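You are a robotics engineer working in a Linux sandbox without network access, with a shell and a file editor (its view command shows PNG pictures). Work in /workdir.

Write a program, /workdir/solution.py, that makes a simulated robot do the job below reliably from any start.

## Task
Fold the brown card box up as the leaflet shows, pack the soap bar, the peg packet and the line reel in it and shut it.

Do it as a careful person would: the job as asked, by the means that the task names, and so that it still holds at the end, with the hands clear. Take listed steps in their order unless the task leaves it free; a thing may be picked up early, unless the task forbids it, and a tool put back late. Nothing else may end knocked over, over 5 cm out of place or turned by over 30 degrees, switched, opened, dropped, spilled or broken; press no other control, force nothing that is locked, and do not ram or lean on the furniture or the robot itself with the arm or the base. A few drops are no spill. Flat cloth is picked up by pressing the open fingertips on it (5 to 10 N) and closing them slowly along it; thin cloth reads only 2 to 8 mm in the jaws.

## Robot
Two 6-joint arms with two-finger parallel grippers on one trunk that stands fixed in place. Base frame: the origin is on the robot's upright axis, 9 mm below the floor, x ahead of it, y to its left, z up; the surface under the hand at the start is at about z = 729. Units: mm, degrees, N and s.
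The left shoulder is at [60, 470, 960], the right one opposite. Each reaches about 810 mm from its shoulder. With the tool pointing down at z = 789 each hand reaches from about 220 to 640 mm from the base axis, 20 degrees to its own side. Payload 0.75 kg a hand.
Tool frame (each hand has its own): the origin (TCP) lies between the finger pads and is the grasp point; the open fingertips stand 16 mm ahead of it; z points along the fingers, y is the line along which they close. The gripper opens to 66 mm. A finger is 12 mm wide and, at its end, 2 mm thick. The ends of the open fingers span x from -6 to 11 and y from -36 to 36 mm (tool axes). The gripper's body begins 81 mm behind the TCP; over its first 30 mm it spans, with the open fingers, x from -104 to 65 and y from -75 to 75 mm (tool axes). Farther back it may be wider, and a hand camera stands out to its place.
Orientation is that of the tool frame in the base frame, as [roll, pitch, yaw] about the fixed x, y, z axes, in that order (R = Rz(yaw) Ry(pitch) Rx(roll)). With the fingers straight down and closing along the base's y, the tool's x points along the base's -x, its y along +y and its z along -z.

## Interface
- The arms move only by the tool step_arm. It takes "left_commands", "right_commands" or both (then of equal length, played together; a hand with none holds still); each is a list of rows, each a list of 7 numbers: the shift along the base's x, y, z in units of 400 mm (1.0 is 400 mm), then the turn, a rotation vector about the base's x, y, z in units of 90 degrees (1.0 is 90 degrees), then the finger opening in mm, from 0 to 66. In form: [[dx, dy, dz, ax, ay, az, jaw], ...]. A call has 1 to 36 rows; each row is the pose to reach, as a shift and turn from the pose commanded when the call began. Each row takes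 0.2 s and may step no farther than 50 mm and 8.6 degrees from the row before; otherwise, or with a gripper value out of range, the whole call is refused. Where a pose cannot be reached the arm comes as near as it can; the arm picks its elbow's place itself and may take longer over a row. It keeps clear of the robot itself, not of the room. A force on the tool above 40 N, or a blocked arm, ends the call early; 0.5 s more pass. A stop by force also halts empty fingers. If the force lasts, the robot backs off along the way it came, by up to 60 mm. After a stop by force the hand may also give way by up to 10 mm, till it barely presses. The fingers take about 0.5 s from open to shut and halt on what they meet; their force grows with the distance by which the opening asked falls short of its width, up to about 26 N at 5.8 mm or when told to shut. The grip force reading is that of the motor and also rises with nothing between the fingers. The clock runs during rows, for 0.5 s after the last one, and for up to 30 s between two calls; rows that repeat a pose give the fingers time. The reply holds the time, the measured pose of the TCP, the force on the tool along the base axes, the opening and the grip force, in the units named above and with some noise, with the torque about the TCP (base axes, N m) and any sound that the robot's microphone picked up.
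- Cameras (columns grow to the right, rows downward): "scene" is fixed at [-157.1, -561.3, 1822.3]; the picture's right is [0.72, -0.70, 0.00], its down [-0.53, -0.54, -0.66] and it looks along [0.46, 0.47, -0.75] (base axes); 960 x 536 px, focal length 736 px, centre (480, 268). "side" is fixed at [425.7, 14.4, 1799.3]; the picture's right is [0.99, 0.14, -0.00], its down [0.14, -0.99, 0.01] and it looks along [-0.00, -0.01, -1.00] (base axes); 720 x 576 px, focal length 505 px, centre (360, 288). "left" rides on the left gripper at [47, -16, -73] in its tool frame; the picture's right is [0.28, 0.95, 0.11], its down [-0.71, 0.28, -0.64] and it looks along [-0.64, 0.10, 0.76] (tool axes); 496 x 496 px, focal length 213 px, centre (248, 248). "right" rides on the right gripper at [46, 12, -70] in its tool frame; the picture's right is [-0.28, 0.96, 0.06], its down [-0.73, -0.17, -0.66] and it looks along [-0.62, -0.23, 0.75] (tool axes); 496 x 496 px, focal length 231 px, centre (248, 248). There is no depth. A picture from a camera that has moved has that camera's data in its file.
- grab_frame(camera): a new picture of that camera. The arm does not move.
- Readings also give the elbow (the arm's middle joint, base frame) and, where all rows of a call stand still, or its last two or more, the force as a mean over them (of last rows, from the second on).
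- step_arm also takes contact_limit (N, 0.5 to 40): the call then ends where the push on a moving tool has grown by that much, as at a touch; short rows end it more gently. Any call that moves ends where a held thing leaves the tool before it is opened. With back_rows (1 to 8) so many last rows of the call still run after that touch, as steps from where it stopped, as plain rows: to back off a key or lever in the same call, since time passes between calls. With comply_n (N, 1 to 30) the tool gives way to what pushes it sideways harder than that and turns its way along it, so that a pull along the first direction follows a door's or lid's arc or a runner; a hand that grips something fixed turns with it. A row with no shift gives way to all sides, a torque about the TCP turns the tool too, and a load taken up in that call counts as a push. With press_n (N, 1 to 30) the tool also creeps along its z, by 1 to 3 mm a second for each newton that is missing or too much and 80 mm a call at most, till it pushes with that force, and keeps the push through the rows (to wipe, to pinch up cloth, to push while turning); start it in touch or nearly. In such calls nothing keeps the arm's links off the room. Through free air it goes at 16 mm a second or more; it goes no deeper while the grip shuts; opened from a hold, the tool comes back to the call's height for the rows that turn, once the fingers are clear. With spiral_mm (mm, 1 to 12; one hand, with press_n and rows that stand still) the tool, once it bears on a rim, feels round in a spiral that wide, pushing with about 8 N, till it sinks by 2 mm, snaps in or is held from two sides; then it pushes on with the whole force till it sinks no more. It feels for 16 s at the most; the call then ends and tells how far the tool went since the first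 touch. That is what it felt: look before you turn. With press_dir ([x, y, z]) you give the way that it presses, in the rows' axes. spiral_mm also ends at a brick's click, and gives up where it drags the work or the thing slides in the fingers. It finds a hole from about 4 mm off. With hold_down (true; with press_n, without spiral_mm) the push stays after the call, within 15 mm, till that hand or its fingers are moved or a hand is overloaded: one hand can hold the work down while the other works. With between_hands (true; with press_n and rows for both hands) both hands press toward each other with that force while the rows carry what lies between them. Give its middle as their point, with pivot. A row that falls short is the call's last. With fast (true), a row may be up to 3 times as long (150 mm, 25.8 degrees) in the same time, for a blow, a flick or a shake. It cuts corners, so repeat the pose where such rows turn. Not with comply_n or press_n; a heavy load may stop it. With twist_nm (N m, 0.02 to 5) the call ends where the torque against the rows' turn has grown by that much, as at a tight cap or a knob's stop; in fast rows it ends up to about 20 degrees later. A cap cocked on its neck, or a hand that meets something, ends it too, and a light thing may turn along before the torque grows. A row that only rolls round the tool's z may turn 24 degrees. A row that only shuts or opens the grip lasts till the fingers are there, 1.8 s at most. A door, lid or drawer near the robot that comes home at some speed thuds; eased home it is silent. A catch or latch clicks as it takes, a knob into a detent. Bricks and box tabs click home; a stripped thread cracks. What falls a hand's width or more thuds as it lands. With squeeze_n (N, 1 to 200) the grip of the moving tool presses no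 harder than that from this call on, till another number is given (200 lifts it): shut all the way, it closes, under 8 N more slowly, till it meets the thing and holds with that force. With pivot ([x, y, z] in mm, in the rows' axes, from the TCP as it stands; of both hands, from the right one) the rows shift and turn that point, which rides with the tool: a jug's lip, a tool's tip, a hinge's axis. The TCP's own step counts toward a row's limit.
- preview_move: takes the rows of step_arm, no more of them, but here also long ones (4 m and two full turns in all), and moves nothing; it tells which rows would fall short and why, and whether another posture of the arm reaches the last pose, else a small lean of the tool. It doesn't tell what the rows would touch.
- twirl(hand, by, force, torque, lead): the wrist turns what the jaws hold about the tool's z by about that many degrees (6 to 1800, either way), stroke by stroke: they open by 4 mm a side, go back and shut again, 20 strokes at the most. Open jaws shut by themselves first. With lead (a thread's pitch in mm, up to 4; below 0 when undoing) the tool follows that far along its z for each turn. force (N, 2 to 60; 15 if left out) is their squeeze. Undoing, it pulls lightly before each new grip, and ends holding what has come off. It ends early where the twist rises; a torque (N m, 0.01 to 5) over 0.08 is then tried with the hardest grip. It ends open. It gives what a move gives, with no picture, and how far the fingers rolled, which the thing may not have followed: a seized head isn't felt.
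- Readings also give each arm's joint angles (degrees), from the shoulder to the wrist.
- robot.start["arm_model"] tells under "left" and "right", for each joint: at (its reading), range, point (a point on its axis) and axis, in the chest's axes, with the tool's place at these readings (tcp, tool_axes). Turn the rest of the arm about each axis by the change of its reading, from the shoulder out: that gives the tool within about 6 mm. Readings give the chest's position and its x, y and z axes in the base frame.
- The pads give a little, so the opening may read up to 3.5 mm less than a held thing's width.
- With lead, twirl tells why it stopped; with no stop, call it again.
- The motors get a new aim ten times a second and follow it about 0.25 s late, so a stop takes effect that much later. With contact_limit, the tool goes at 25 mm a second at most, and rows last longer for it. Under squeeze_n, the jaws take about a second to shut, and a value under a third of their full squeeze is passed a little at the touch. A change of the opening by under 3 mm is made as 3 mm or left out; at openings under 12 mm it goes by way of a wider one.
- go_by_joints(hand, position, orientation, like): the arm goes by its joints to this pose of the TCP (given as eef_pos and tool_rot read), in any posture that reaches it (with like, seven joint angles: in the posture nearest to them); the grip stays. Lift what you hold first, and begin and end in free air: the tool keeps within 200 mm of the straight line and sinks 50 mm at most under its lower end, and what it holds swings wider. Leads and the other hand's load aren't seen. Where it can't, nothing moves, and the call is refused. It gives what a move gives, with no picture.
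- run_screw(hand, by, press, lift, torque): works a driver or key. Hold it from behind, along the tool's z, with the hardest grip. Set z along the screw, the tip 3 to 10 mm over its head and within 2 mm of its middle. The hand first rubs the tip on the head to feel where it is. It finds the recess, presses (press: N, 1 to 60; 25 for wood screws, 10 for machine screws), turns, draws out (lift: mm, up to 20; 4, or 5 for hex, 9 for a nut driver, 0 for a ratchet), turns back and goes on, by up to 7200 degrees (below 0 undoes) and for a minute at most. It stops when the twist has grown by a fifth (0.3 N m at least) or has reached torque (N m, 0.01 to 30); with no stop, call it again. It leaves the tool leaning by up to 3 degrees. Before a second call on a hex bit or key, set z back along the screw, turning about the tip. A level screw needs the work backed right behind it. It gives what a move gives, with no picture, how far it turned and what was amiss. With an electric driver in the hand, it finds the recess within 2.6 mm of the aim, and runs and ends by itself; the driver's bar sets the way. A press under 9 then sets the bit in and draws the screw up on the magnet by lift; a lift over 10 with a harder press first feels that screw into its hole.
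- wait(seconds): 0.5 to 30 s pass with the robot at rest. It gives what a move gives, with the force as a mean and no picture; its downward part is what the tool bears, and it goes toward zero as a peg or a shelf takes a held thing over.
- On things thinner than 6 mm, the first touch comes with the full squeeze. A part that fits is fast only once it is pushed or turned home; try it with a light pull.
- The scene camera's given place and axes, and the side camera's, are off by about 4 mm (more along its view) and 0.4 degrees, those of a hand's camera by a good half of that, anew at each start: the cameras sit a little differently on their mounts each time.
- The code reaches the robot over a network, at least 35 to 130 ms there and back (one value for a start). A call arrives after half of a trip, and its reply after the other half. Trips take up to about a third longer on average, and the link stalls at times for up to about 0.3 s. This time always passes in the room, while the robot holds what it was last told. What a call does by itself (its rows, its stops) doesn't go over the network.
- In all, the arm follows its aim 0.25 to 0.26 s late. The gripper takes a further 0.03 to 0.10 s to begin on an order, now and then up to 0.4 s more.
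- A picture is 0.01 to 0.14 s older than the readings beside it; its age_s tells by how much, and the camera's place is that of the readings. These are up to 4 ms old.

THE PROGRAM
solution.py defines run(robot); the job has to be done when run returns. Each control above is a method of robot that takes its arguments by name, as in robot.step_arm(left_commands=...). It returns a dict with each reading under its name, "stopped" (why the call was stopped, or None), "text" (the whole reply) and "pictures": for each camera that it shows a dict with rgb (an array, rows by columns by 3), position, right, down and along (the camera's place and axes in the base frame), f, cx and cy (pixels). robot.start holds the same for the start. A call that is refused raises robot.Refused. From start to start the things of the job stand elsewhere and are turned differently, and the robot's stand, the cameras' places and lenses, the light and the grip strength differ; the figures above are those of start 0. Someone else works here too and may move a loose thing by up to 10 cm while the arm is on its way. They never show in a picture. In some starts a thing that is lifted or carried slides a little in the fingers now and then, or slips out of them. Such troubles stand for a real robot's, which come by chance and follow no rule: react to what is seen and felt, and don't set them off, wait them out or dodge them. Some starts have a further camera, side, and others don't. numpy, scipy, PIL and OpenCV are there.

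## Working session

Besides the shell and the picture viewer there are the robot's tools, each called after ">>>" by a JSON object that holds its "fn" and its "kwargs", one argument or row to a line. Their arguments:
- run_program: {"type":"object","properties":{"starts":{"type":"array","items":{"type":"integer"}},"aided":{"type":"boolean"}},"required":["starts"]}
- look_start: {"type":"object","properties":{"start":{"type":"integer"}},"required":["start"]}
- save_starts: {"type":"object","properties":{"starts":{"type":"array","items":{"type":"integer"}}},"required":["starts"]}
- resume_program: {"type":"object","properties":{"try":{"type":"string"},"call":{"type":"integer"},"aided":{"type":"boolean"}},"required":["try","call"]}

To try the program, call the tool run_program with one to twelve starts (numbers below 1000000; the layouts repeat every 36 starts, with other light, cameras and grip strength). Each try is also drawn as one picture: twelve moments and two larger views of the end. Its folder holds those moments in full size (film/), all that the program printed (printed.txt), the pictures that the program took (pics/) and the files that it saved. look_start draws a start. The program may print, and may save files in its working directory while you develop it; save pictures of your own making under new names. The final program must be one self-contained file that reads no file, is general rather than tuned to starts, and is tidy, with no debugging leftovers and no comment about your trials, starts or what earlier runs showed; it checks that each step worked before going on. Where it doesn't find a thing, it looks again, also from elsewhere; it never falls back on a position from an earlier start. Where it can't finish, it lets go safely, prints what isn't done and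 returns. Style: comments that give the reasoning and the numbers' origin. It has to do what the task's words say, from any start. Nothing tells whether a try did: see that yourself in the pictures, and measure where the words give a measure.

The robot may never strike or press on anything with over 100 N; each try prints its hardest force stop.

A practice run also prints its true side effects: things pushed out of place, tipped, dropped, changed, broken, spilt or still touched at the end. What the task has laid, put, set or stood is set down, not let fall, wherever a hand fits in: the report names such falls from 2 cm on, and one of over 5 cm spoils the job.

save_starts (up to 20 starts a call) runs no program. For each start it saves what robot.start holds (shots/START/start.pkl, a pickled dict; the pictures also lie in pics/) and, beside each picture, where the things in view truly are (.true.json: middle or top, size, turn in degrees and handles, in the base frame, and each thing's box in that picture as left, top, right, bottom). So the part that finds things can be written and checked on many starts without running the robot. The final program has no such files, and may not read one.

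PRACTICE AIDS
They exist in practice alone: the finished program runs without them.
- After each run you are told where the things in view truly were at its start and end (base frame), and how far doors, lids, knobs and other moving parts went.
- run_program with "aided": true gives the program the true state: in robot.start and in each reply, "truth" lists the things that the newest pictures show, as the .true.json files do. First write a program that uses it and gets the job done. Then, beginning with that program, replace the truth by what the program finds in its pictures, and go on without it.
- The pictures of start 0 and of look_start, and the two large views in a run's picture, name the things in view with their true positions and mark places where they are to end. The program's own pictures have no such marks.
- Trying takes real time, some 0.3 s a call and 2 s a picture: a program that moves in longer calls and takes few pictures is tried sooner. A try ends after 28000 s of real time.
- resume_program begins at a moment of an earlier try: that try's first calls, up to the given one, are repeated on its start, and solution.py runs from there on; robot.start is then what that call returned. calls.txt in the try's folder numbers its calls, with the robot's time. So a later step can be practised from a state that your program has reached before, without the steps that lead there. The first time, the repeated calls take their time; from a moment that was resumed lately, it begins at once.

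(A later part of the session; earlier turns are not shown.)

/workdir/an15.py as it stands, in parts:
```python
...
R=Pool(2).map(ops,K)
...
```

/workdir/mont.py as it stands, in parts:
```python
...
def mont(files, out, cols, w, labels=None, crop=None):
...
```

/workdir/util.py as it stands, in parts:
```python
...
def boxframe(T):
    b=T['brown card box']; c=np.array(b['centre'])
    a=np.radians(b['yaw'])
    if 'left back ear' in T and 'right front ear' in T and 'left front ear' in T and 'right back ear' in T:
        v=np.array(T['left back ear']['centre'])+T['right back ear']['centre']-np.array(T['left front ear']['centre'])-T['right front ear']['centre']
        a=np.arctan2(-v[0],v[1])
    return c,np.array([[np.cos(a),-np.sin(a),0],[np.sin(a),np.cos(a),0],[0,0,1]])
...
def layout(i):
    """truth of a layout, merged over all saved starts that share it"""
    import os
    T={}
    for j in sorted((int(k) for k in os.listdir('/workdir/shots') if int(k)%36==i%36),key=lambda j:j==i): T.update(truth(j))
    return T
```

```bash
cd /workdir && cat src/c_model.py src/d_eyes.py
```

```text
# ---------------------------------------------------------------- the blank

CARD = 2.8
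HALF_U, HALF_V, WALL = 96.6, 89.1, 51.1
EAR_V = 85.7


def mirrored(half):
    return half + [(-u, v) for u, v in half[::-1]]


def die_cut():
    """name: (parent, point of the crease, its axis, outline), in the flat blank's frame."""
    cut = {
        "base": (None, (0, 0), X, mirrored([(96.6, -89.1), (96.6, 89.1)])),
        "front": ("base", (0, -89.1), -X, mirrored([(98, -140.2), (98, -96), (96.6, -89.1)])),
        "top": ("front", (0, -140.2), -X, mirrored([(93.5, -147), (93.5, -140.2)])),
        "inner": ("top", (0, -147), -X, mirrored([(36, -196.7), (38, -200), (70, -200), (72, -196.7), (91, -196.7), (93.5, -147)])),
        "back": ("base", (0, 89.1), X, mirrored([(96.6, 89.1), (96.6, 140.2)])),
        "lid": ("back", (0, 140.2), X, mirrored([(92.1, 140.2), (92.1, 308.6)])),
        "flap": ("lid", (0, 308.6), X, mirrored([(87.5, 308.6), (75.4, 351)])),
    }
    for s in (-1, 1):
        cut["side", s] = ("base", (s * 96.6, 0), -s * Y, [(s * u, v) for u, v in [(96.6, -85.7), (147.7, -85.7), (147.7, 85.7), (96.6, 85.7)]])
        cut["wing", s] = ("lid", (s * 92.1, 224), -s * Y, [(s * u, v) for u, v in [(92.1, 146), (103, 149), (113, 156.5), (122, 167), (135, 193), (135, 284.8), (92.1, 301.5)]])
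        for e in (-1, 1):
            cut["ear", s, e] = (("side", s), (s * 122, e * 85.7), e * X, [(s * u, e * v) for u, v in [(99.7, 85.7), (146, 85.7), (146, 125.5), (136, 145 - 0.7 * e), (99.7, 145 - 0.7 * e)]])
    return cut


CUT = die_cut()
PANELS = list(CUT)
SLOTS = [[(s * 36, -85.0), (s * 72, -85.0), (s * 72, -79.8), (s * 36, -79.8)] for s in (-1, 1)]


def inside(outline, points):
    """Which of the points (n by 2) lie in a polygon."""
    a = np.asarray(outline, float)
    b = np.roll(a, -1, 0)
    u, v = points[:, :1], points[:, 1:2]
    cross = (a[:, 1] > v) != (b[:, 1] > v)
    at = a[:, 0] + (v - a[:, 1]) * (b[:, 0] - a[:, 0]) / (b[:, 1] - a[:, 1] + 1e-12)
    return (cross & (u < at)).sum(1) % 2 == 1


def edge_samples(spacing=7):
    """Points on the cut edges and creases: panel number, place, outward normal, is it a crease."""
    rows = []
    for k, name in enumerate(PANELS):
        _, point, axis, outline = CUT[name]
        for ring in [outline] + (SLOTS if name == "base" else []):
            ring, hole = np.array(ring, float), ring is not outline
            for a, b in zip(ring, np.roll(ring, -1, 0)):
                n = int(np.linalg.norm(b - a) / spacing)
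                if n == 0:
                    continue
                places = a + (b - a) * ((np.arange(n) + 0.5) / n)[:, None]
                out = unit([b[1] - a[1], a[0] - b[0]])
                if inside(ring, places[:1] + 0.1 * out)[0] != hole:
                    out = -out
                for p in places:
                    beyond = [other for other in PANELS if other != name and inside(CUT[other][3], (p + 0.3 * out)[None])[0]]
                    if not beyond or beyond[0] == CUT[name][0]:
                        rows.append((k, *p, 0, *out, 0, bool(beyond)))
    rows = np.array(rows)
    return rows[:, 0].astype(int), rows[:, 1:4], rows[:, 4:7], rows[:, 7] > 0


EDGE_PANEL, EDGE_PLACE, EDGE_OUT, EDGE_CREASE = edge_samples()


def frames(angles):
    """Pose of each panel in the box's frame, for crease angles given by name."""
    out = {None: np.eye(4)}
    for name, (parent, point, axis, _) in CUT.items():
        angle = angles.get(name, 0)
        out[name] = out[parent] @ about(np.array([*point, 0.0]), axis, angle) if angle else out[parent]
    return out


# ---------------------------------------------------------------- pictures

class View:
    def __init__(self, picture):
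        self.rgb = np.ascontiguousarray(picture["rgb"])
        u, _, v = np.linalg.svd(np.array([picture["right"], picture["down"], picture["along"]], float).T)
        self.given = pose(picture["position"], u @ v)
        self.place = self.given.copy()
        self.f, self.centre = picture["f"], np.array([picture["cx"], picture["cy"]]) - 0.5
        r, g, b = cv2.split(np.log(self.rgb.astype(np.float32) + 12))
        self.tones = cv2.merge([(r + g + b) / 3, r - g, (r + g) / 2 - b])
        light = cv2.GaussianBlur(self.rgb[..., 0], (0, 0), 1)
        dark = (light < 0.36 * np.percentile(light, 85)).astype(np.uint8)
        self.dark = cv2.dilate(cv2.morphologyEx(dark, cv2.MORPH_OPEN, np.ones((7, 7), np.uint8)), np.ones((7, 7), np.uint8))

    def project(self, points, place=None):
        p = apply(inverse(self.place if place is None else place), points)
        return self.centre + self.f * p[..., :2] / np.maximum(p[..., 2:], 5)

    def cast(self, pixels, z):
        """Where the pixels' rays meet the level plane at height z."""
        pixels = np.asarray(pixels, float)
        rays = np.concatenate([(pixels - self.centre) / self.f, np.ones_like(pixels[..., :1])], -1) @ self.place[:3, :3].T
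        return self.place[:3, 3] + rays * (z - self.place[2, 3]) / np.minimum(rays[..., 2:], -1e-3)


def sample(image, pixels, outside=0):
    flat = pixels.reshape(len(pixels), -1, 2).astype(np.float32)
    got = cv2.remap(image, flat[..., 0], flat[..., 1], cv2.INTER_LINEAR, borderMode=cv2.BORDER_CONSTANT, borderValue=outside)
    return got.reshape(pixels.shape[:-1] + image.shape[2:])


def hidden(points, eye, panels, own=None):
    """Which points a panel hides from the eye."""
    out = np.zeros(len(points), bool)
    for k, name in enumerate(PANELS):
        back = inverse(panels[k])
        e, p = apply(back, eye), apply(back, points)
        test = np.flatnonzero((p[:, 2] * np.sign(e[2]) < -0.5) & (own != k))
        hit = p[test] + (e - p[test]) * (p[test, 2] / (p[test, 2] - e[2]))[:, None]
        out[test] |= inside(CUT[name][3], hit)
    return out


def panel_poses(box, angles):
    f = frames(angles)
    return np.array([box @ f[name] for name in PANELS])


class Edges:
    """The box's edges that a view should show, and how well the picture backs each at each sideways offset."""

    def __init__(self, view, place, panels, reach, skip=()):
        eye = place[:3, 3]
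        t = panels[EDGE_PANEL]
        mid = np.einsum("nij,nj->ni", t[:, :3, :3], EDGE_PLACE) + t[:, :3, 3]
        out, up = np.einsum("nij,nj->ni", t[:, :3, :3], EDGE_OUT), t[:, :3, 2]
        sight = unit(eye - mid)
        face = np.sign((sight * up).sum(1))
        pixel = view.project(mid, place)
        along = view.project(mid + np.cross(up, out), place) - pixel
        scale = np.linalg.norm(along, axis=1) + 1e-9
        along /= scale[:, None]
        normal = along[:, ::-1] * [1, -1]
        across = ((view.project(mid + out, place) - pixel) * normal).sum(1)
        thick = abs(((view.project(mid + up, place) - pixel) * normal).sum(1)) * CARD
        parent = panels[[PANELS.index(CUT[n][0] or n) for n in PANELS]][EDGE_PANEL][:, :3, 2]
        bent = EDGE_CREASE & ((parent * up).sum(1) < 0.94)
        rim = ~EDGE_CREASE & ((sight * out).sum(1) > 0) & (thick > 0.35)
        lift = np.where(rim, 0, face * CARD / 2)
        self.local = EDGE_PLACE + lift[:, None] * Z
        pixel = view.project(mid + up * lift[:, None], place)
        size = view.rgb.shape[1::-1]
        keep = (apply(inverse(place), mid)[:, 2] > 25) & (pixel > 3).all(1) & (pixel < np.subtract(size, 4)).all(1)
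        keep &= ~np.isin(EDGE_PANEL, [PANELS.index(n) for n in skip])
        keep &= ~EDGE_CREASE | bent | ((abs(across) > 0.3) & (face > 0))
        keep[keep] = ~hidden((mid + 2 * sight)[keep], eye, panels, EDGE_PANEL[keep])
        keep &= sample(view.dark, pixel[None], 1)[0] == 0
        self.index = np.flatnonzero(keep)
        self.view, self.reach = view, reach
        self.local, self.panel, self.pixel, self.normal = self.local[keep], EDGE_PANEL[keep], pixel[keep], normal[keep]
        self.weight = np.clip(scale[keep] * 7 / 6, 0.3, 1)
        self.offsets = np.arange(-reach, reach + 1.0)
        if not keep.any():
            self.score = np.zeros((0, len(self.offsets)))
            return
        rim, bent, crease = rim[keep], bent[keep], EDGE_CREASE[keep]
        span = np.arange(-reach - 9, reach + 10.0)
        run = np.linspace(-1, 1, 7) * np.clip(3.5 * scale[keep], 3, 7)[:, None]
        grid = self.pixel[:, None, None] + span[:, None, None] * self.normal[:, None, None] + run[:, None, :, None] * along[keep][:, None, None]
        profile = sample(view.tones, grid).mean(2)
        blind = ndimage.maximum_filter1d(sample(view.dark, grid, 1).max(2), 5, 1) > 0
        slope = ndimage.gaussian_filter1d(profile, 1.2, 1, order=1)
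        step = np.sqrt(((slope / [0.016, 0.0045, 0.008]) ** 2).sum(2))
        width = np.where(crease, 1.7 * abs(across[keep]), 0.5 * thick[keep])
        ridge = np.zeros_like(step)
        sigmas = np.array([1.0, 1.5, 2.2, 3.2])
        nearest = abs(np.log(width[:, None] / sigmas + 1e-9)).argmin(1)
        for k, sigma in enumerate(sigmas):
            line = profile[nearest == k, :, 0]
            smooth = ndimage.gaussian_filter1d(line, 0.7 * sigma, 1)
            d = int(round(2.2 * sigma))
            left, right = np.roll(smooth, d, 1) - smooth, np.roll(smooth, -d, 1) - smooth
            ridge[nearest == k] = np.maximum(0, np.minimum((left + right) / 2, 2 * np.minimum(left, right)))
        raw = np.where((crease & ~bent)[:, None], ridge / 0.022, np.where(rim[:, None], np.maximum(ridge / 0.04, np.minimum(0.6 * step, 1.5 + 0.02 * step)), step))
        raw = ndimage.gaussian_filter1d(raw, 0.6, 1)
        score = raw ** 2 / (raw ** 2 + 3) * (raw / (ndimage.maximum_filter1d(raw, 7, 1) + 1e-6)) ** 4
        self.score = np.where(blind, 0.1, score)[:, 9:-9]

    def shift(self, place, panels):
        t = panels[self.panel]
        points = np.einsum("nij,nj->ni", t[:, :3, :3], self.local) + t[:, :3, 3]
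        return ((self.view.project(points, place) - self.pixel) * self.normal).sum(1)


def align(views, scene, spread, skip=(), search=True, x=None):
    """Fit numbers x (prior: zero, give or take spread) so that the edges of scene(x) lie on those in the views.

    scene(x) gives the cameras' poses and the panels' poses.
    """
    spread = np.asarray(spread, float)
    n = len(spread)
    x = np.zeros(n) if x is None else np.asarray(x) / spread
    rng = np.random.default_rng(0)
    for reach in (36, 10, 6) if search else (10, 6):
        places, panels = scene(x * spread)
        edges = [Edges(v, p, panels, reach, skip) for v, p in zip(views, places)]
        columns = []
        for k in range(n):
            places, panels = scene((x + 0.01 * np.eye(n)[k]) * spread)
            columns.append(np.concatenate([e.shift(p, panels) for e, p in zip(edges, places)]) / 0.01)
        jac = np.array(columns).T
        score, weight = np.concatenate([e.score for e in edges]), np.concatenate([e.weight for e in edges])
        if len(score) < 10:
            return x * spread, np.diag(spread ** 2), 0.0
        offsets, rows = edges[0].offsets, np.arange(len(score))
        d = np.zeros(n)
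        if reach > 10:
            crowd = rng.normal(size=(600, n))
            crowd[0] = 0
            for blur in (6, 6, 4, 4, 2.5, 2.5, 1.5, 1.5):
                soft = ndimage.gaussian_filter1d(score, blur, 1, mode="nearest") * blur ** 0.5
                soft = (soft - soft.mean(1, keepdims=True)) * weight[:, None]
                soft[:, [0, -1]] = 0
                at = np.clip(np.rint(crowd @ jac.T).astype(int) + reach, 0, 2 * reach)
                merit = soft[rows, at].sum(1) - 0.25 * ((x + crowd) ** 2).sum(1)
                best = crowd[np.argsort(-merit)[:30]]
                shape = np.linalg.cholesky(np.linalg.inv(n * jac.T @ jac / len(jac) / blur ** 2 + 4 * np.eye(n)))
                crowd = np.r_[best, np.repeat(best, 15, 0) + rng.normal(size=(450, n)) @ shape.T]
            d = best[0]
        for sigma in {36: (3, 2.5, 2, 2), 10: (3, 2.5, 2, 2, 1.5, 1.5), 6: (1.5, 1.5, 1.2, 1.2, 1.2, 1.2)}[reach]:
            near = score * np.exp(-0.5 * ((offsets - (jac @ d)[:, None]) / sigma) ** 2)
            total = near.sum(1)
            trust = 0.5 * weight * total ** 2 / (total ** 2 + 0.3) / sigma ** 2
            info = jac.T @ (jac * trust[:, None]) + np.eye(n)
            d = np.linalg.solve(info, jac.T @ (trust * (near @ offsets) / (total + 1e-9)) - x)
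        x = x + d
    support = (weight * np.minimum(total, 1)).sum() / (weight.sum() + 5)
    return x * spread, np.linalg.inv(info) * np.outer(spread, spread), support


def nudge(t, x, centre=None):
    """Pose t shifted by x[:3] (mm) and turned by x[3:6] (degrees, base axes) about a centre."""
    centre = t[:3, 3] if centre is None else centre
    r = rot(np.radians(x[3:6]))
    return pose(centre + x[:3] - r @ centre, r) @ t


# ---------------------------------------------------------------- looking

CELL = 2.5
TABLE = np.stack(np.meshgrid(np.arange(-200, 1000, CELL), np.arange(-600, 900, CELL), indexing="ij"), -1)


def from_above(view, image, z, outside=0):
    """A picture laid out on the level plane at height z, one pixel for each cell of TABLE."""
    return sample(image, view.project(np.dstack([TABLE, np.full(TABLE.shape[:2], z)])), outside)


def edge_maps(view, z):
    """For twelve directions of an edge's normal, how much each cell of a level plane looks like such an edge."""
    tones = from_above(view, cv2.GaussianBlur(view.tones, (0, 0), 0.8), z) / np.float32([0.016, 0.0045, 0.008])
    blind = cv2.dilate(from_above(view, view.dark, z, 1), np.ones((5, 5), np.uint8)) > 0
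    gx, gy = np.gradient(tones, axis=(0, 1))
    xx, xy, yy = [cv2.GaussianBlur((a * b).sum(2), (0, 0), 0.9) for a, b in ((gx, gx), (gx, gy), (gy, gy))]
    maps = []
    for a in np.radians(np.arange(12) * 30.0):
        score = np.maximum(0, ((xx - yy) * float(np.cos(a)) + 2 * xy * float(np.sin(a))) / (xx + yy + 3)) ** 2 * ~blind
        maps.append((score - cv2.blur(score, (13, 13))) * ~blind)
    return maps


def search(views, z, angles, skip=()):
    """The pose on the table at which the box's level edges fit the views best, and how clearly it beats any other."""
    panels = panel_poses(np.eye(4), angles)[EDGE_PANEL]
    points = np.einsum("nij,nj->ni", panels[:, :3, :3], EDGE_PLACE) + panels[:, :3, 3]
    runs = np.einsum("nij,nj->ni", panels[:, :3, :3], np.cross(Z, EDGE_OUT))
    use = (abs(runs[:, 2]) < 0.35) & (points[:, 2] < 60) & ~np.isin(EDGE_PANEL, [PANELS.index(name) for name in skip])
    points, runs, weights = points[use], runs[use], np.where(EDGE_CREASE[use], 0.3, 1).astype(np.float32)
    layers = np.rint(points[:, 2] / 12.5) * 12.5
    margin = int(380 / CELL)
    size = np.subtract(TABLE.shape[:2], 2 * margin)
    yaws, total = np.arange(-50, 50.5, 1.25), 0
    for view in views:
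        maps = {layer: edge_maps(view, z + layer) for layer in set(layers)}
        fit = np.zeros((len(yaws), *size), np.float32)
        for sheet, yaw in zip(fit, yaws):
            cells = np.rint(points @ turn(Z, yaw).T / CELL).astype(int) + margin
            ways = np.rint((heading(runs.T) + yaw + 90) / 15).astype(int) % 12
            for (i, j, _), way, layer, weight in zip(cells, ways, layers, weights):
                sheet += weight * maps[layer][way][i:i + size[0], j:j + size[1]]
        total = total + ndimage.uniform_filter(ndimage.maximum_filter(fit, (4, 9, 9)), (2, 3, 3)) ** 2
    k, i, j = np.unravel_index(total.argmax(), total.shape)
    best = total[k, i, j]
    total[:, max(0, i - 12):i + 13, max(0, j - 12):j + 13] = 0
    return pose([*TABLE[i + margin, j + margin], z], turn(Z, yaws[k])), best / total.max()


FLAT = panel_poses(np.eye(4), {})


class Eyes:
    """The cameras, and the fit of their errors and the arms' on the flat blank."""

    def __init__(self, robot, arms):
        self.robot, self.arms = robot, arms
        pictures = robot.start["pictures"]
        self.fixed = [camera for camera in pictures if camera not in HANDS]
        self.mount = {camera: np.zeros(6) for camera in pictures}
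        self.first = {camera: self.view(camera, picture) for camera, picture in pictures.items()}
        self.bracket = {h: inverse(arms[h].reading) @ self.first[h].given for h in HANDS}

    def view(self, camera, picture=None):
        view = View(picture or self.robot.grab_frame(camera=camera)["pictures"][camera])
        view.camera, view.seen = camera, None
        if camera in HANDS:
            view.q = self.arms[camera].q.copy()
            view.bracket = inverse(self.arms[camera].chain(view.q)[0]) @ view.given
        view.place = self.place(view)
        return view

    def place(self, view):
        error = self.mount[view.camera]
        given = self.arms[view.camera].true(view.q) @ view.bracket if view.camera in HANDS else view.given
        return given @ pose(error[:3], rot(np.radians(error[3:])))

    def shows(self, hand, goal, points):
        """Which points the hand's camera would show from a pose; the fingers fill the picture's lower half."""
        view = self.first[hand]
        share = view.project(points, goal @ self.bracket[hand]) / view.rgb.shape[1::-1]
        return ((share > 0.03) & (share < [0.97, 0.42])).all(-1)

    def sight(self, view, box):
        """Where a camera stands in the flat blank's frame, by its picture alone."""
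        place = inverse(box) @ self.place(view)
        x, spread, view.support = align([view], lambda x: ([nudge(place, x, 0 * Z)], FLAT), [12, 12, 7, 1.5, 1.5, 3])
        view.seen = nudge(place, x, 0 * Z)
        view.weights = np.linalg.cholesky(np.linalg.inv(spread + np.diag([0.5, 0.5, 0.5, 0.1, 0.1, 0.1]) ** 2)).T

    def calibrate(self, views, box, anew=False):
        """Fit the blank's pose, the joints' offsets and the cameras' mounts to the sightings; odd ones count little."""
        for view in views:
            if anew or view.seen is None:
                self.sight(view, box)
        errors = [self.arms[h].error for h in HANDS] + list(self.mount.values())
        spread = np.r_[[1, 0.5, 0.5, 2, 2, 2] * 2, np.concatenate([np.repeat([2, 0.25] if c in HANDS else [4, 0.4], 3) for c in self.mount]), 50, 50, 20, 10]

        def misses(x):
            x = x * spread
            for error, values in zip(errors, x[:-4].reshape(-1, 6)):
                error[:] = values
            moved = nudge(box, np.r_[x[-4:-1], 0, 0, x[-1]])
            motions = [inverse(moved) @ self.place(v) @ inverse(v.seen) for v in views]
            return np.array([v.weights @ np.r_[m[:3, 3], np.degrees(rotvec(m))] for v, m in zip(views, motions)]), moved

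        x = np.r_[np.concatenate(errors), np.zeros(4)] / spread
        miss = misses(x)[0]
        jac = np.stack([(misses(x + step)[0] - miss) * 1e3 for step in 1e-3 * np.eye(len(x))], -1)
        trust = np.ones(len(views))
        for scale in np.geomspace(2000, 20, 12):
            step = np.linalg.solve(np.einsum("n,nij,nik->jk", trust, jac, jac) + np.eye(len(x)), -np.einsum("n,nij,ni->j", trust, jac, miss) - x)
            trust = 1 / (1 + ((miss + jac @ step) ** 2).sum(1) / scale)
        return misses(x + step)[1], trust


def branch(names):
    """These panels and all that hang on them."""
    out = list(names)
    for name, (parent, *_) in CUT.items():
        if parent in out and name not in out:
            out.append(name)
    return out


def refine(views, box, angles, loose, skip=(), slide=0):
    """Fit the box's pose on the table and the loose creases' angles; with slide (mm), search that far for the pose."""
    def state(x):
        return nudge(box, np.r_[x[:2], 0, 0, 0, x[2]]), {**angles, **{name: angles[name] + a for name, a in zip(loose, x[3:])}}

    def scene(x):
        shifts = np.zeros((len(views), 3)) if slide else x[3 + len(loose):].reshape(-1, 3)
        return [pose(shift) @ view.place for view, shift in zip(views, shifts)], panel_poses(*state(x))

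    spread = [slide, slide, slide / 3] if slide else [3, 3, 1] + [2.5] * len(loose) + [0.3 if view.camera in HANDS else 1 for view in views for _ in "xyz"]
    x, _, support = align(views, scene, spread, skip, slide > 0)
    return *state(x), support


def merit(views, box, angles, skip=()):
    """How much of the edges that the views should show they do show, less what is missing."""
    panels = panel_poses(box, angles)
    edges = [Edges(view, view.place, panels, 1, skip) for view in views]
    return sum(e.weight @ (e.score.max(1, initial=0) - 0.35) for e in edges)


def track(views, box, angles, worked):
    """Follow the box: its pose by the panels that were left alone, then each worked crease's angle, then all at once."""
    box = refine(views, box, angles, [], branch(worked), 12)[0]
    for k, name in enumerate(worked):
        skip = set(PANELS) - set(branch([name])) | set(branch(worked[k + 1:]))
        options = np.arange(-36 if name[0] == "ear" else 0, 115, 0.7 if name in ("back", "lid") else 2)
        angles = max(({**angles, name: a} for a in options), key=lambda option: merit(views, box, option, skip))
    return refine(views, box, angles, list(angles))


def disc(radius):
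    size = 2 * int(radius / CELL) + 1
    return cv2.getStructuringElement(cv2.MORPH_ELLIPSE, (size, size))


def cells(points):
    """Indices into TABLE for points of the base frame."""
    index = np.clip(np.rint((np.asarray(points)[..., :2] - TABLE[0, 0]) / CELL), 0, np.subtract(TABLE.shape[:2], 1)).astype(int)
    return index[..., 0], index[..., 1]


def chart(views, box):
    """For each cell, how far it is from the things that stand on the table, and how far inside the table's edge."""
    places = apply(inverse(box), np.c_[TABLE.reshape(-1, 2), np.zeros(TABLE.size // 2)])
    blank = np.any([inside(outline, places) for *_, outline in CUT.values()], 0).reshape(TABLE.shape[:2]).astype(np.uint8)
    blank = cv2.dilate(blank, disc(10))
    border = cv2.dilate(blank, disc(50)) > blank
    votes = 100.0 * blank
    for view in views:
        tones = cv2.GaussianBlur(from_above(view, view.tones, box[2, 3]), (0, 0), 1.5)
        seen = from_above(view, view.dark | (view.rgb[..., 0] > 250), box[2, 3], 1) == 0
        seen &= np.linalg.norm(TABLE - view.place[:2, 3], axis=2) < 2.5 * (view.place[2, 3] - box[2, 3])
        if (border & seen).sum() > 1500:
            like = (((tones - np.median(tones[border & seen], 0)) / [0.5, 0.05, 0.075]) ** 2).sum(2) < 1
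            votes += seen * (cv2.morphologyEx(like.astype(np.uint8), cv2.MORPH_OPEN, disc(10)) - 0.4)
    parts = ndimage.label(cv2.morphologyEx((votes > 0).astype(np.uint8), cv2.MORPH_OPEN, disc(10)))[0]
    bare = (parts == parts[cells(box[:3, 3])]).astype(np.uint8)
    top = cv2.fillConvexPoly(np.zeros_like(bare), cv2.convexHull(cv2.findNonZero(bare)), 1)
    things = cv2.morphologyEx(top & (1 - bare) & (votes != 0), cv2.MORPH_OPEN, disc(40))
    return CELL * ndimage.distance_transform_edt(1 - things), CELL * ndimage.distance_transform_edt(top)
```

```bash
cd /workdir && cat src/e_fold.py dev.py fake.py build.sh logs.sh util.py x/j1.py x/h12.py an16.py
```

```text
# ---------------------------------------------------------------- hand poses at a crease

DECK_X, DECK_Z = 178, 842
BLOCKS = np.array([[[-15, 15], [-75, 75], [-100, -75]], [[-115, -35], [-30, 30], [-145, -93]], [[30, 67], [-25, 25], [-97, -73]], [[-35, 35], [-35, 35], [-170, -100]]], float)
HULL = np.array([[x, y, z] for xs, ys, zs in BLOCKS for x in xs for y in ys for z in zs])


def polar(r, degrees, off=0.0):
    """A point r along a flap that stands at this angle and off to its outer side: (outward, up) from the crease."""
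    a = np.radians(degrees)
    return np.array([r * np.cos(a) + off * np.sin(a), r * np.sin(a) - off * np.cos(a)])


class Plane:
    """Hand poses in an upright plane."""

    def __init__(self, origin, out, flip=1, tilt=0.0, up=Z):
        self.frame = pose(origin, np.array([np.cross(out, up), out, up]).T)
        self.rest = turn(Y, tilt) @ np.diag([-flip, flip, -1.0])
        self.flip = flip
        self.corner = 3.7 - 4.7 * np.clip(self.rest[2, 0] * 20, -1, 1)

    def hand(self, point, lean, opening, tip=0, jaw=None):
        """The outer (1) or inner (-1) fingertip, or their middle, at a point; the hand leans inward."""
        r = turn(X, lean) @ self.rest
        t = self.frame @ pose([0, *point] - r @ [self.corner, tip * self.flip * opening / 2, 16], r)
        return t, float(np.clip(opening if jaw is None else jaw, 0, 66))

    def pinned(self, inset, lean, opening, jaw=None, up=0):
        """The inner fingertip on the card; as the hand leans, the tip rolls onto its 2 mm thick back."""
        return self.hand([-inset, 1 + up + 2.5 * np.sin(np.radians(max(0, lean)))], lean, opening, -1, jaw)


def Crease(box, angles, name, along=0.0, tilt=0.0, flip=1):
    """The plane across a crease."""
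    parent, point, axis, _ = CUT[name]
    t = box @ frames(angles)[parent]
    return Plane(apply(t, np.array([*point, 0]) + along * abs(axis)), t[:3, :3] @ np.cross(Z, axis), flip, tilt, t[:3, 2])


def lifted(goal, by):
    return pose(by * Z) @ goal[0], goal[1]


import pickle
np.set_printoptions(precision=1,suppress=True,linewidth=200)
def log(*a):
    with open('log.txt','a') as f: print(*a,file=f)
def draw(view,panels,place=None,s=2,col=(0,255,255),img=None):
    place=view.place if place is None else place
    im=cv2.resize(view.rgb,None,fx=s,fy=s,interpolation=cv2.INTER_CUBIC) if img is None else img
    e=Edges(view,place,panels,2)
    for p,sc in zip(e.pixel,e.score): cv2.circle(im,tuple(int(round(a)) for a in (p+.5)*s-.5),1,col if sc[1:4].max()>.3 else (255,0,0),-1)
    return im
OFFS={18:{'left':[-0.09,0.0,-0.1,0.5,0.29,2.3],'right':[0.09,0.15,-0.38,-0.18,0.47,-1.19]}}
NAMES={'front wall':'front','wall top':'top','inner wall':'inner','back wall':'back','lid':'lid','lid flap':'flap','left side':('side',-1),'right side':('side',1),'left lid wing':('wing',-1),'right lid wing':('wing',1),
 'left front ear':('ear',-1,-1),'right front ear':('ear',1,-1),'left back ear':('ear',-1,1),'right back ear':('ear',1,1)}
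def short(n): return n if isinstance(n,str) else n[0][0]+''.join('+' if k>0 else '-' for k in n[1:])
MID={'base':(0,0),'front':(0,-114.8),'top':(0,-143.6),'inner':(0,-172),'back':(0,114.7),'lid':(0,224.4)}
for s_ in (-1,1):
    MID['side',s_]=(122.1*s_,0); MID['ear',s_,-1]=(122.1*s_,-115.1); MID['ear',s_,1]=(122.1*s_,114.2)
def true_state(truth,A):
    C={}
    for t in truth:
        n=t['name'].replace('brown card box ','')
        if n in NAMES: A[NAMES[n]]=t['now']; C[NAMES[n]]=t['centre']
        if n=='brown card box': C['base']=t['centre']
    F=frames(A); ks=[k for k in C if k in MID and (CUT[k][0] in C or k=='base')]
    if len(ks)<3: return None,C
    p=np.array([apply(F[k],[*MID[k],0]) for k in ks]); q=np.array([C[k] for k in ks])
    r=Rotation.align_vectors(q-q.mean(0),p-p.mean(0))[0].as_matrix()
    if r[2,2]>np.cos(np.radians(.8)): r=turn(Z,heading(r[:,0]))
    return pose(q.mean(0)-r@p.mean(0),r),C
def tr(robot,label,cams=('side','scene'),A={}):
    T=[]
    for c in cams:
        r=robot.grab_frame(camera=c); T+=r['truth']
        from PIL import Image
        tr.n=getattr(tr,'n',0)+1; Image.fromarray(r['pictures'][c]['rgb']).save(f't{tr.n:03d}_{c}_{label}.png')
    B,C=true_state(T,A)
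    log(getattr(robot,'n','')-len(cams),label,None if B is None else f'{B[:3,3]} yaw {heading(B[:3,0]):.1f} tilt {np.degrees(np.arccos(min(1,B[2,2]))):.0f}',' '.join(f'{short(n)}={A[n]:.1f}'+'?'*(n not in C) for n in PANELS if n in A and abs(A[n])>.6))
    return B,dict(A)
def hand(p,toward,across,at=(3.5,0,16)):
    z=unit(toward); y=unit(np.asarray(across,float)-z*(z@across)); R=np.array([np.cross(y,z),y,z]).T
    return pose(np.asarray(p,float)-R@at,R)
import time
class Dev(Folder):
    cheat=True; verbose=True
    def note(s,*a): log('  #',*[short(k) if isinstance(k,tuple) and k in CUT else k for k in a])
    def truth(s):
        s.real=getattr(s,'real',{}); B,C=true_state(s.robot.seen,s.real); s.robot.seen=[]
        if B is not None:
            if not hasattr(s,'off'): s.off=s.box@inverse(B); log('  # off',(s.box-B)[:3,3],round(heading(s.off[:3,0]),2))
            B=s.off@B
        return B,C
    def dump(s,name,views,**k): pickle.dump(dict(views=[(v.camera,v.rgb,v.f,v.centre,v.place) for v in views],box=s.box,**k),open(name+'.pkl','wb'))
    def survey(s):
        super().survey()
        if s.robot.seen: s.truth()
    def feel(s,c=None,n=None):
        a={}
        if n and s.verbose and not s.fake and 'truth' in s.robot.start: true_state(s.robot.grab_frame(camera=s.arm.hand)['truth'],a); s.robot.seen=[]
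        log('   ',st(s,c) if c else f'F {s.arm.force} o {s.arm.opening}',*[f'{short(k)}={a[k]:.0f}' for k in ([CUT[n][0]]*(n[0]=='ear')+[k for k in branch([n]) if k==n or k[0]!='ear']+[('ear',1,-1),('side',1)]*(n=='front') if n else []) if k in a],s.hands.heard)
    def see(s,views,worked):
        if s.fake:
            s.support=.7
            for n in worked[:1]: s.angles[n]=min(s.angle(n)+(25 if n[0]!='ear' else 110),{'ear':85,'side':91,'wing':95}.get(n[0],80))
            return
        before=s.box.copy(),dict(s.angles); t=time.process_time(); err=None
        try: super().see(views,worked)
        except Failed as e: err=e
        t=time.process_time()-t
        head=f"{s.robot.n-len(views)} t{s.hands.reply['t']:.0f}/{time.time()-s.robot.t0:.0f} {'+'.join(map(short,worked[:1])) or 'pose'}"
        B,C=s.truth() if s.robot.seen else (None,{})
        pickle.dump(dict(views=[(v.camera,v.rgb,v.f,v.centre,v.place) for v in views],worked=worked,before=before,true=(B,dict(getattr(s,'real',{})),list(C)),got=(s.box,s.angles)),open(f'look{s.robot.n:04d}.pkl','wb'))
        if B is None:
            log(head,s.box[:2,3],f'{heading(s.box[:3,0]):.1f}',*[f'{short(n)}={a:.0f}' for n,a in s.angles.items() if n in worked or abs(a-before[1].get(n,0))>2],f'sup {s.support:.2f}')
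        else:
            E={n:s.angle(n)-s.real[n] for n in s.real if n in C}; d=s.amiss(B)
            bad=d>4 or any(abs(e)>8 for n,e in E.items() if n!='inner')
            log(head,B[:2,3],f'{heading(B[:3,0]):.1f}',*[f'{short(n)}={a:.0f}' for n,a in s.real.items() if n in worked or abs(a-before[1].get(n,0))>3],f'| err {d:.1f}',*[f'{short(n)}{e:+.0f}' for n,e in E.items() if abs(e)>2.5],f'sup {s.support:.2f} {t:.1f}s'+' BAD'*bool(bad))
            if bad and s.cheat: s.box,s.angles,err=pose([*B[:2,3],s.box[2,3]],turn(Z,heading(B[:3,0]))),{n:a for n,a in s.real.items() if n in s.angles or abs(a)>3},None
        s.robot.save()
        if err: raise err
class Tap:
    """robot wrapper: saves the program's state before each call, keyed by the last motion's time, for resume_program"""
    def __init__(s,robot): s.r=robot; s.start=robot.start; s.Refused=robot.Refused; s.J=None; s.last=None; s.n=0; s.seen=[]; s.t0=time.time()
    def save(s):
        if s.J is None or s.last is None or type(s.r).__name__=='Fake': return
        st=({h:dict(a.__dict__) for h,a in s.J.hands.arms.items()},{k:v for k,v in s.J.__dict__.items() if k not in ('robot','hands','arm','eyes') and not callable(v)},s.n,
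            {k:v for k,v in s.J.eyes.__dict__.items() if k not in ('robot','arms','first')} if hasattr(s.J,'eyes') else {})
        pickle.dump(st,open(key(s.last),'wb'))
    def __getattr__(s,n):
        def f(**k):
            s.n+=1; r=getattr(s.r,n)(**k)
            if 'left_eef_pos' in r: s.last=r
            if n=='grab_frame': s.seen+=r.get('truth',[])
            return r
        return f
def key(r): return '/workdir/state/'+'_'.join(f'{a:.1f}' for a in [r['t'],*r['left_eef_pos'],*r['right_eef_pos']])+'.pkl'
def dev(robot,i=18,cls=None):
    import glob
    robot=Tap(robot); J=(cls or Dev)(robot); robot.J=J
    if robot.start['t']>1:
        me=np.array([robot.start['t'],*robot.start['left_eef_pos'],*robot.start['right_eef_pos']])
        f=min(glob.glob('/workdir/state/*'),key=lambda f:abs(np.array(f[15:-4].split('_'),float)-me)@[3,1,1,1,1,1,1])
        arms,job,robot.n,eyes=pickle.load(open(f,'rb')); log('resumed',f[15:-4],me)
        for g in sorted(glob.glob('/workdir/runs/*/calls.txt'))[::-1]:
            k=[int(l.split()[0]) for l in open(g) if l.split()[1:4]==[f"{robot.start['t']:.1f}",'s','step_arm'] and abs(int(l.split()[0])-robot.n)<6]
            if k: robot.n=k[0]; break
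        for h in HANDS: J.hands.arms[h].__dict__.update(arms[h],error=arms[h]['error'][:6])
        J.__dict__.update(job)
        if eyes: J.eyes.__dict__.update(eyes)
    play=J.hands.play
    def play2(*a,**k): r=play(*a,**k); robot.save(); return r
    J.hands.play=play2
    J.fake=type(robot.r).__name__=='Fake'
    return J

def run(robot):
    try: main(robot)
    except Failed as e: log('FAILED',e)
def ang(J,n):
    a={}; true_state(J.robot.grab_frame(camera='left' if n!='front' else 'scene')['truth'],a); return a.get(n) if n not in('top','front','inner') else ' '.join(f'{a[k]:.0f}' if k in a else '?' for k in['front','top','inner']+[('side',-1),('side',1),('ear',-1,-1),('ear',1,-1)]*(n=='front'))
def st(J,c):
    A=J.arm; t=apply(inverse(c.frame)@A.true(),[[c.corner,s*c.flip*A.opening/2,16] for s in (-1,1)])
    return f"in {t[0,1]:.1f},{t[0,2]:.1f} out {t[1,1]:.1f},{t[1,2]:.1f} ({heading(t[1,1:]):.1f}) F {A.force} o {A.opening} g {J.hands.reply[A.hand+'_grasp_force']}"
# kinematic stand-in: python3 fake.py START [START..]  (checks reach/syntax only)
import sys,os,runpy,pickle,json,glob,numpy as np,traceback
sys.path.insert(0,'/workdir'); import lib
from scipy.spatial.transform import Rotation
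class Fake:
    class Refused(Exception): pass
    def __init__(s,i):
        s.start=pickle.load(open(f'/workdir/shots/{i}/start.pkl','rb')); T={}
        for f in sorted(glob.glob(f'/workdir/shots/{i}/pics/*.true.json'))[::-1]:
            for t in json.load(open(f))['things']: T[t['name']]=t
        s.start['truth']=list(T.values()); s.r=dict(s.start); s.a={h:lib.Arm(s.start,h) for h in lib.HANDS}; s.n=0
    def step_arm(s,**k):
        s.r=dict(s.r); s.n+=1
        for h,a in s.a.items():
            rows=k.get(h+'_commands')
            if not rows: continue
            assert len(rows)<=36
            d=np.diff(np.array([[0]*7]+rows),axis=0)
            assert np.linalg.norm(d[:,:3],axis=1).max()*400<=50 and np.linalg.norm(d[:,3:6],axis=1).max()*90<=14
            c=a.command
            for r in rows:
                a.command=lib.pose(c[:3,3]+400*np.array(r[:3]),lib.rot(np.array(r[3:6])*np.pi/2)@c[:3,:3])
                q,m=a.solve(a.command,a.q); q=q+lib.SAG*a.loads(q); b=a.band(q); a.q=np.clip(a.q,q-b,q+b)
            T=a.chain(a.q)[0]
            s.r.update({h+'_eef_pos':T[:3,3],h+'_tool_rot':Rotation.from_matrix(T[:3,:3]).as_euler('xyz',degrees=True),h+'_joint angles':np.insert(a.q,2,0),h+'_finger_gap':r[6]})
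        s.r['t']+=.2*len(k.get('left_commands') or k['right_commands'])+.6
        return s.r
    def wait(s,**k): return s.r
    def preview_move(s,**k): return {"text":""}
    def grab_frame(s,camera): return {'pictures':{camera:s.start['pictures'][camera]},'truth':s.start['truth']}
os.makedirs('/tmp/fk',exist_ok=True); os.chdir('/tmp/fk')
for i in sys.argv[1:]:
    open('log.txt','w'); r=Fake(i)
    try: runpy.run_path('/workdir/solution.py')['run'](r); print(i,'ok',r.n,round(r.r['t']))
    except Exception: print(i,traceback.format_exc()[-700:])
#!/bin/bash
# build.sh [script]: library + (dev helpers + script) -> solution.py ; lib.py = library alone
cd /workdir; cat src/*.py > lib.py
if [ -n "$1" ]; then cat lib.py dev.py $1 > solution.py; else cp lib.py solution.py; fi
python3 -c "import ast;ast.parse(open('solution.py').read())"
# logs.sh [run] [grep pattern] : logs of all starts of a run (default newest)
r=${1:-$(ls runs | tail -1 | cut -d_ -f1)}; [ "$r" = . ] && r=$(ls runs | tail -1 | cut -d_ -f1)
for d in runs/${r}_*; do echo "== $d"; grep -E "${2:-.}" $d/log.txt | sed -e 's/np.float[0-9]*//g; s/array//g; s/  */ /g; s/\[ /[/g; s/ \]/]/g' | cut -c1-${3:-170}; grep -v '^$' $d/printed.txt | cut -c1-200 | tail -8; done
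import json,glob,pickle,numpy as np,cv2
from PIL import Image
def truth(i):
    T={}
    for f in glob.glob(f'/workdir/shots/{i}/pics/*.true.json'):
        for t in json.load(open(f))['things']: T[t['name'].replace('brown card box ','')]=t
    return T
def start(i): return pickle.load(open(f'/workdir/shots/{i}/start.pkl','rb'))
def loadpic(f):
    f=f.replace('.png','')
    p=json.load(open(f+'.json'))
    for k in ('position','right','down','along'): p[k]=np.array(p[k])
    p['rgb']=np.array(Image.open(f+'.png').convert('RGB')); return p
def proj(p,X):
    d=X-p['position']; z=d@p['along']
    return np.stack([p['cx']+p['f']*(d@p['right'])/z,p['cy']+p['f']*(d@p['down'])/z],-1)
def boxframe(T):
    b=T['brown card box']; c=np.array(b['centre'])
    a=np.radians(b['yaw'])
    if 'left back ear' in T and 'right front ear' in T and 'left front ear' in T and 'right back ear' in T:
        v=np.array(T['left back ear']['centre'])+T['right back ear']['centre']-np.array(T['left front ear']['centre'])-T['right front ear']['centre']
        a=np.arctan2(-v[0],v[1])
    return c,np.array([[np.cos(a),-np.sin(a),0],[np.sin(a),np.cos(a),0],[0,0,1]])
def rect(p,c,R,s=2,ur=(-170,170),vr=(-230,380),z=1.5):
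    v,u=np.meshgrid(np.arange(vr[1],vr[0],-1/s),np.arange(ur[1],ur[0],-1/s))
    X=np.stack([u,v,np.full_like(u,z)],-1)@R.T+c
    q=(proj(p,X)-0.5).astype(np.float32)
    return cv2.remap(p['rgb'],q[...,0],q[...,1],cv2.INTER_CUBIC)
def layout(i):
    """truth of a layout, merged over all saved starts that share it"""
    import os
    T={}
    for j in sorted((int(k) for k in os.listdir('/workdir/shots') if int(k)%36==i%36),key=lambda j:j==i): T.update(truth(j))
    return T
def main(robot):
    J=dev(robot)
    if J.fake: t=robot.start['truth']; J.box=true_state(t,{})[0]; J.room,J.inland=chart(list(J.eyes.first.values()),J.box)
    else: J.survey()
    J.sides(); J.ears(); J.front()
def main(robot):
    J=dev(robot); J.look('begin')
    if J.fake:
        J.box=pose([320,150,720]); J.angles={('side',1):90,('side',-1):90,'front':90,'top':90,'inner':90,'back':30,'lid':0,'flap':63,('wing',1):95,('wing',-1):95,**{('ear',s,e):85 for s in (1,-1) for e in (1,-1)}}; J.look=lambda *a,**k:0
        J.shut(); return
    if J.angle('back')<5:
        J.fold(('wing',-1),42.9,165,92,15); J.fold(('wing',1),42.9,165,92,15); J.fold('flap',42.4,118,58); J.back_wall()
        J.shift(pose([330,10,J.box[2,3]]))
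        J.travel((pose([330,330,950],DOWN),0))
        J.arm=J.hands.right
        for c,yaw,w,slot in (((319,-212),91,51,(-42,37)),((422,-238),138,39,(42,-15)),((489,-291),90,55,(-42,-37))):
            g=lambda p,yaw,jaw,up=0:(pose([p[0],p[1],p[2]+up],turn(Z,yaw)@DOWN),jaw)
            p=[*c,744]
            for _ in range(2):
                J.travel(g(p,yaw,66,50)); J.move([g(p,yaw,66,12)]); J.move([g(p,yaw,66)]); J.move([g(p,yaw,w+5)]); J.move([g(p,yaw,0)]*4,squeeze_n=12); J.move([g(p,yaw,0,80)],squeeze_n=12); J.feel()
                if J.arm.opening>20: break
            p=apply(J.box,[*slot,24])
            J.move([g(p,90,0,80)],25,squeeze_n=12); J.move([g(p,90,0)],squeeze_n=12); J.move([g(p,90,w+6)]*3+[g(p,90,w+6,80)])
        J.travel((pose([300,-250,900],DOWN),66))
        J.arm=J.hands.left; J.look('packed')
    J.three=1
    J.shut()
exec(open('an15.py').read().split('def ops')[0])
def one(i):
    T=util.layout(i); t=T.get('small white tray')
    if not t: return f'{i}:?'
    p=np.array([[-1,-1,0],[1,-1,0],[1,1,0],[-1,1,0]])*(np.array(t['size'])/2-15)@turn(Z,t['yaw']).T+t['centre']
    m=cv2.fillConvexPoly(np.zeros(TABLE.shape[:2],np.uint8),np.array(cells(p)[::-1]).T.astype(np.int32),1)
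    J.room=CELL*ndimage.distance_transform_edt(1-m)-15; J.inland=J.room*0+99; J.box=pose([400,300,720])
    J.angles={('side',1):89,('side',-1):89,'front':50,'top':65,**{('ear',s,e):85 for s in (1,-1) for e in (1,-1)}}
    rim=apply(inverse(J.box),J.rim()); rim=rim[(rim[:,2]<16)&(rim[:,1]<100)]; out=[]
    for x in (300,330,360):
        best=(1e9,)
        for yaw in range(-30,46,5):
            for y in range(40,230,5):
                B=pose([x,y,720],turn(Z,yaw))
                if J.room[cells(apply(B,rim))].min()>6:
                    d=np.linalg.norm((apply(B,[-40,-89,0])-J.arm.shoulder)[:2])-yaw*.3
                    if d<best[0]: best=d,B
                    break
        J.box=best[1]
        cs=[J.crease('front',lambda c:[push(c,50),push(c,92)]+roll(c)[::2],along,(0,-15,15,25)).cost for along in (-25,-50)]
        out.append(f'{J.box[:2,3].astype(int)}{heading(J.box[:3,0]):.0f} d{best[0]:.0f} {cs[0]:.0f},{cs[1]:.0f}')
    return f'{i}: '+' | '.join(out)
from multiprocessing import Pool
print('\n'.join(Pool(2).map(one,(1,4,6,12,21,22,9,14))))
```

```bash
cd /workdir && cat an15.py | head -20; python3 -c "
import util,numpy as np
for i in range(36):
    T=util.layout(i); c,R=util.boxframe(T); s=f'{i} box {c[:2].astype(int)} {np.degrees(np.arctan2(R[1,0],R[0,0])):.0f}'
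    for n,t in T.items():
        if 'tray' in n or 'leaflet' in n or 'soap' in n or 'peg' in n or 'reel' in n: s+=f' |{n.split()[-1][:4]} {int(t[\"centre\"][0])},{int(t[\"centre\"][1])},{t[\"yaw\"]:.0f}'
    print(s)
print(set(n for i in range(36) for n in util.layout(i)))
"
```

```text
exec(open('lib.py').read()); exec(open('dev.py').read())
import util,types
J=Folder(types.SimpleNamespace(start=util.start(18))); J.note=lambda *a:0; J.arm=J.hands.right
def push(c, wall, away=0): return c.hand(polar(36, wall, CARD / 2) + [away, 0], -40, 66, 1)
def roll(c):
    goals = []
    for slope, r, lean in ((165, 36, -32), (180, 38, -22), (195, 40, -14), (210, 42, -7), (225, 42, -2), (238, 43, 2), (247, 43, 4)):
        inner = polar(r, slope, CARD / 2) + [-6.8, 50.5]
        goals.append(c.hand(inner, lean, (0.5 - inner[0]) / np.cos(np.radians(lean)), -1))
    return goals
def ops(k):
    x,y,yaw=k; J.box=pose([x,y,720],turn(Z,yaw)); out=[]
    J.angles={('side',1):89,('side',-1):89,'front':50,'top':65,**{('ear',s,e):85 for s in (1,-1) for e in (1,-1)}}
    for along in (25,0,-40):
        c=J.crease('front',lambda c:[push(c,50),push(c,92)]+roll(c)[::2],along,(0,-15,15,25)); out.append(c.cost)
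    if k==(330,150,0): print([J.arm.posture(g[0]) for g in [push(c,50)]+roll(c)[::2]])
    return f'{k}:'+','.join(f'{a:.0f}' for a in out)
from multiprocessing import Pool
K=[(x,y,yaw) for x in (300,330) for y in (20,80,120,150) for yaw in (-20,0,15,30)]
R=Pool(2).map(ops,K)
0 box [376 127] -3 |bar 622,-166,-173 |pack 516,-214,-70 |reel 418,-233,117 |tray 526,-216,102
1 box [383 274] 31 |bar 397,-5,52 |pack 440,-62,53 |reel 451,-174,-112 |leaf 718,343,-82 |tray 430,-88,-158
2 box [342 149] 29 |bar 384,-318,122 |pack 389,-229,-22 |reel 419,-133,143 |tray 393,-239,-6
3 box [420 123] 5 |bar 334,-188,-92 |pack 416,-150,82 |reel 524,-160,67
4 box [383 296] -21 |bar 451,3,-14 |pack 443,-103,-51 |reel 423,-172,88 |tray 429,-103,176 |leaf 757,303,-87
5 box [402 184] 3 |bar 533,-193,-131 |pack 443,-153,-102 |reel 372,-148,96 |tray 454,-173,87
6 box [458 218] -5 |bar 306,-36,67 |pack 376,-93,62 |reel 452,-196,-44 |tray 388,-113,-129
7 box [421 205] -13 |bar 277,-121,31 |pack 358,-128,87 |reel 444,-98,79 |tray 370,-114,-90
8 box [313  20] 1 |bar 267,-359,172 |pack 373,-401,79 |reel 447,-418,-37 |tray 359,-400,-119
9 box [373 315] -11 |bar 320,-102,49 |pack 413,-70,67 |reel 499,-48,66 |tray 406,-71,-70
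10 box [291 177] 9 |bar 315,-147,167 |pack 402,-138,116 |reel 480,-122,62 |tray 397,-127,-74
11 box [386  85] -14 |bar 515,-292,105 |pack 575,-214,175 |reel 617,-136,-38 |tray 567,-215,-45
12 box [441 279] -12 |bar 430,-14,132 |pack 413,-103,170 |reel 427,-182,-142 |tray 419,-96,173
13 box [458 194] -12 |bar 521,-264,7 |pack 444,-188,59 |reel 362,-182,71 |tray 448,-206,62
14 box [330 235] 8 |bar 522,-130,-9 |pack 440,-106,-104 |reel 354,-82,26 |tray 443,-88,79
15 box [424  99] -9 |bar 376,-239,74 |pack 447,-229,-95 |reel 520,-199,-35 |tray 450,-228,-74
16 box [395 200] 8 |bar 548,-92,42 |pack 429,-101,-73 |reel 351,-133,76 |tray 451,-111,97
17 box [438 178] -17 |bar 505,-212,11 |pack 421,-188,-105 |reel 354,-164,-156 |tray 432,-173,75
18 box [392  46] -4 |bar 319,-212,91 |pack 422,-238,-42 |reel 489,-291,123 |tray 406,-248,-103
19 box [434 165] 31 |bar 351,-88,69 |pack 431,-137,47 |reel 487,-174,-70 |tray 423,-134,-111
20 box [327  81] 3 |bar 419,-189,-159 |pack 423,-266,-2 |reel 456,-345,11 |tray 429,-272,-170
21 box [398 237] -16 |bar 348,-221,-65 |pack 328,-105,-22 |reel 366,-26,-124 |tray 338,-129,-6
22 box [450 240] -12 |bar 258,-55,-91 |pack 331,-106,-70 |reel 402,-176,-155 |tray 333,-107,-125
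23 box [426 134] -9 |bar 284,-236,-96 |pack 383,-242,41 |reel 461,-289,-35 |tray 371,-249,-102
24 box [438  88] -1 |bar 424,-202,88 |pack 503,-203,-70 |reel 620,-193,-120 |tray 518,-191,-89
25 box [407 176] -14 |bar 397,-327,-125 |pack 381,-220,17 |reel 323,-142,-170 |tray 365,-235,25
26 box [412  63] -13 |bar 555,-265,93 |pack 454,-265,112 |reel 373,-250,-163 |tray 475,-260,85
27 box [365 287] 2 |bar 416,-67,-98 |pack 420,-162,160 |reel 463,-263,141 |tray 440,-166,-159
28 box [324 174] -10 |bar 458,-112,-127 |pack 378,-117,74 |reel 569,-103,-26 |leaf 722,210,-81 |tray 478,-121,-95
29 box [369  87] -23 |bar 423,-172,7 |pack 511,-148,105 |reel 572,-142,-98 |tray 507,-160,-72
30 box [283 244] -2 |bar 551,16,150 |pack 484,-32,-31 |reel 400,-69,153 |tray 483,-41,122 |leaf 647,417,-72
31 box [424 177] 21 |bar 634,-231,-21 |pack 547,-236,-112 |reel 430,-212,-123 |tray 542,-218,82
32 box [377 124] -19 |bar 358,-221,121 |pack 431,-158,113 |reel 509,-129,72 |tray 437,-165,-63
33 box [349  -1] -5 |bar 439,-317,147 |pack 366,-296,-111 |reel 280,-301,-143 |tray 353,-302,90
34 box [270 252] -6 |bar 375,-169,126 |pack 439,-115,153 |reel 522,-23,83 |tray 453,-104,-56 |leaf 742,209,-85
35 box [302 177] 10 |bar 292,-200,34 |pack 377,-201,88 |reel 454,-196,116 |tray 380,-201,-87
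{'lid', 'inside', 'soap bar', 'left side', 'left front ear', 'left lid wing', 'right lid wing', 'brown card box', 'card box leaflet', 'front wall', 'small white tray', 'right front ear', 'right side', 'back wall', 'inner wall', 'wall top', 'lid flap', 'line reel', 'peg packet', 'left back ear', 'right back ear'}
```

View /workdir/start0/pics/000_side.png

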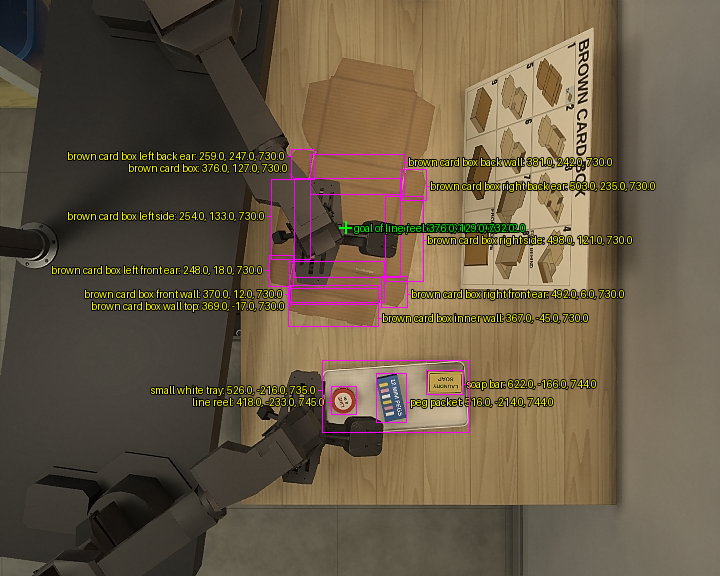

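```bash
cd /workdir && rm -f v/a.png; python3 -c "
from mont import mont
mont([f'shots/{i}/pics/000_scene.png' for i in (1,4,12,22,30,6)],'v/a.png',2,760)"; ls shots/1/pics; cat mont.py
```

```text
000_left.json
000_left.png
000_left.true.json
000_right.json
000_right.png
000_right.true.json
000_scene.json
000_scene.png
000_scene.true.json
000_side.json
000_side.png
000_side.true.json
import sys
from PIL import Image, ImageDraw
def mont(files, out, cols, w, labels=None, crop=None):
    ims=[]
    for i,f in enumerate(files):
        im=Image.open(f).convert('RGB') if isinstance(f,str) else f
        if crop: im=im.crop(crop)
        im=im.resize((w,int(im.height*w/im.width)),Image.LANCZOS)
        if labels: ImageDraw.Draw(im).text((3,3),str(labels[i]),fill=(255,255,0))
        ims.append(im)
    h=max(i.height for i in ims); rows=(len(ims)+cols-1)//cols
    M=Image.new('RGB',(w*cols,h*rows))
    for i,im in enumerate(ims): M.paste(im,((i%cols)*w,(i//cols)*h))
    M.save(out)
```

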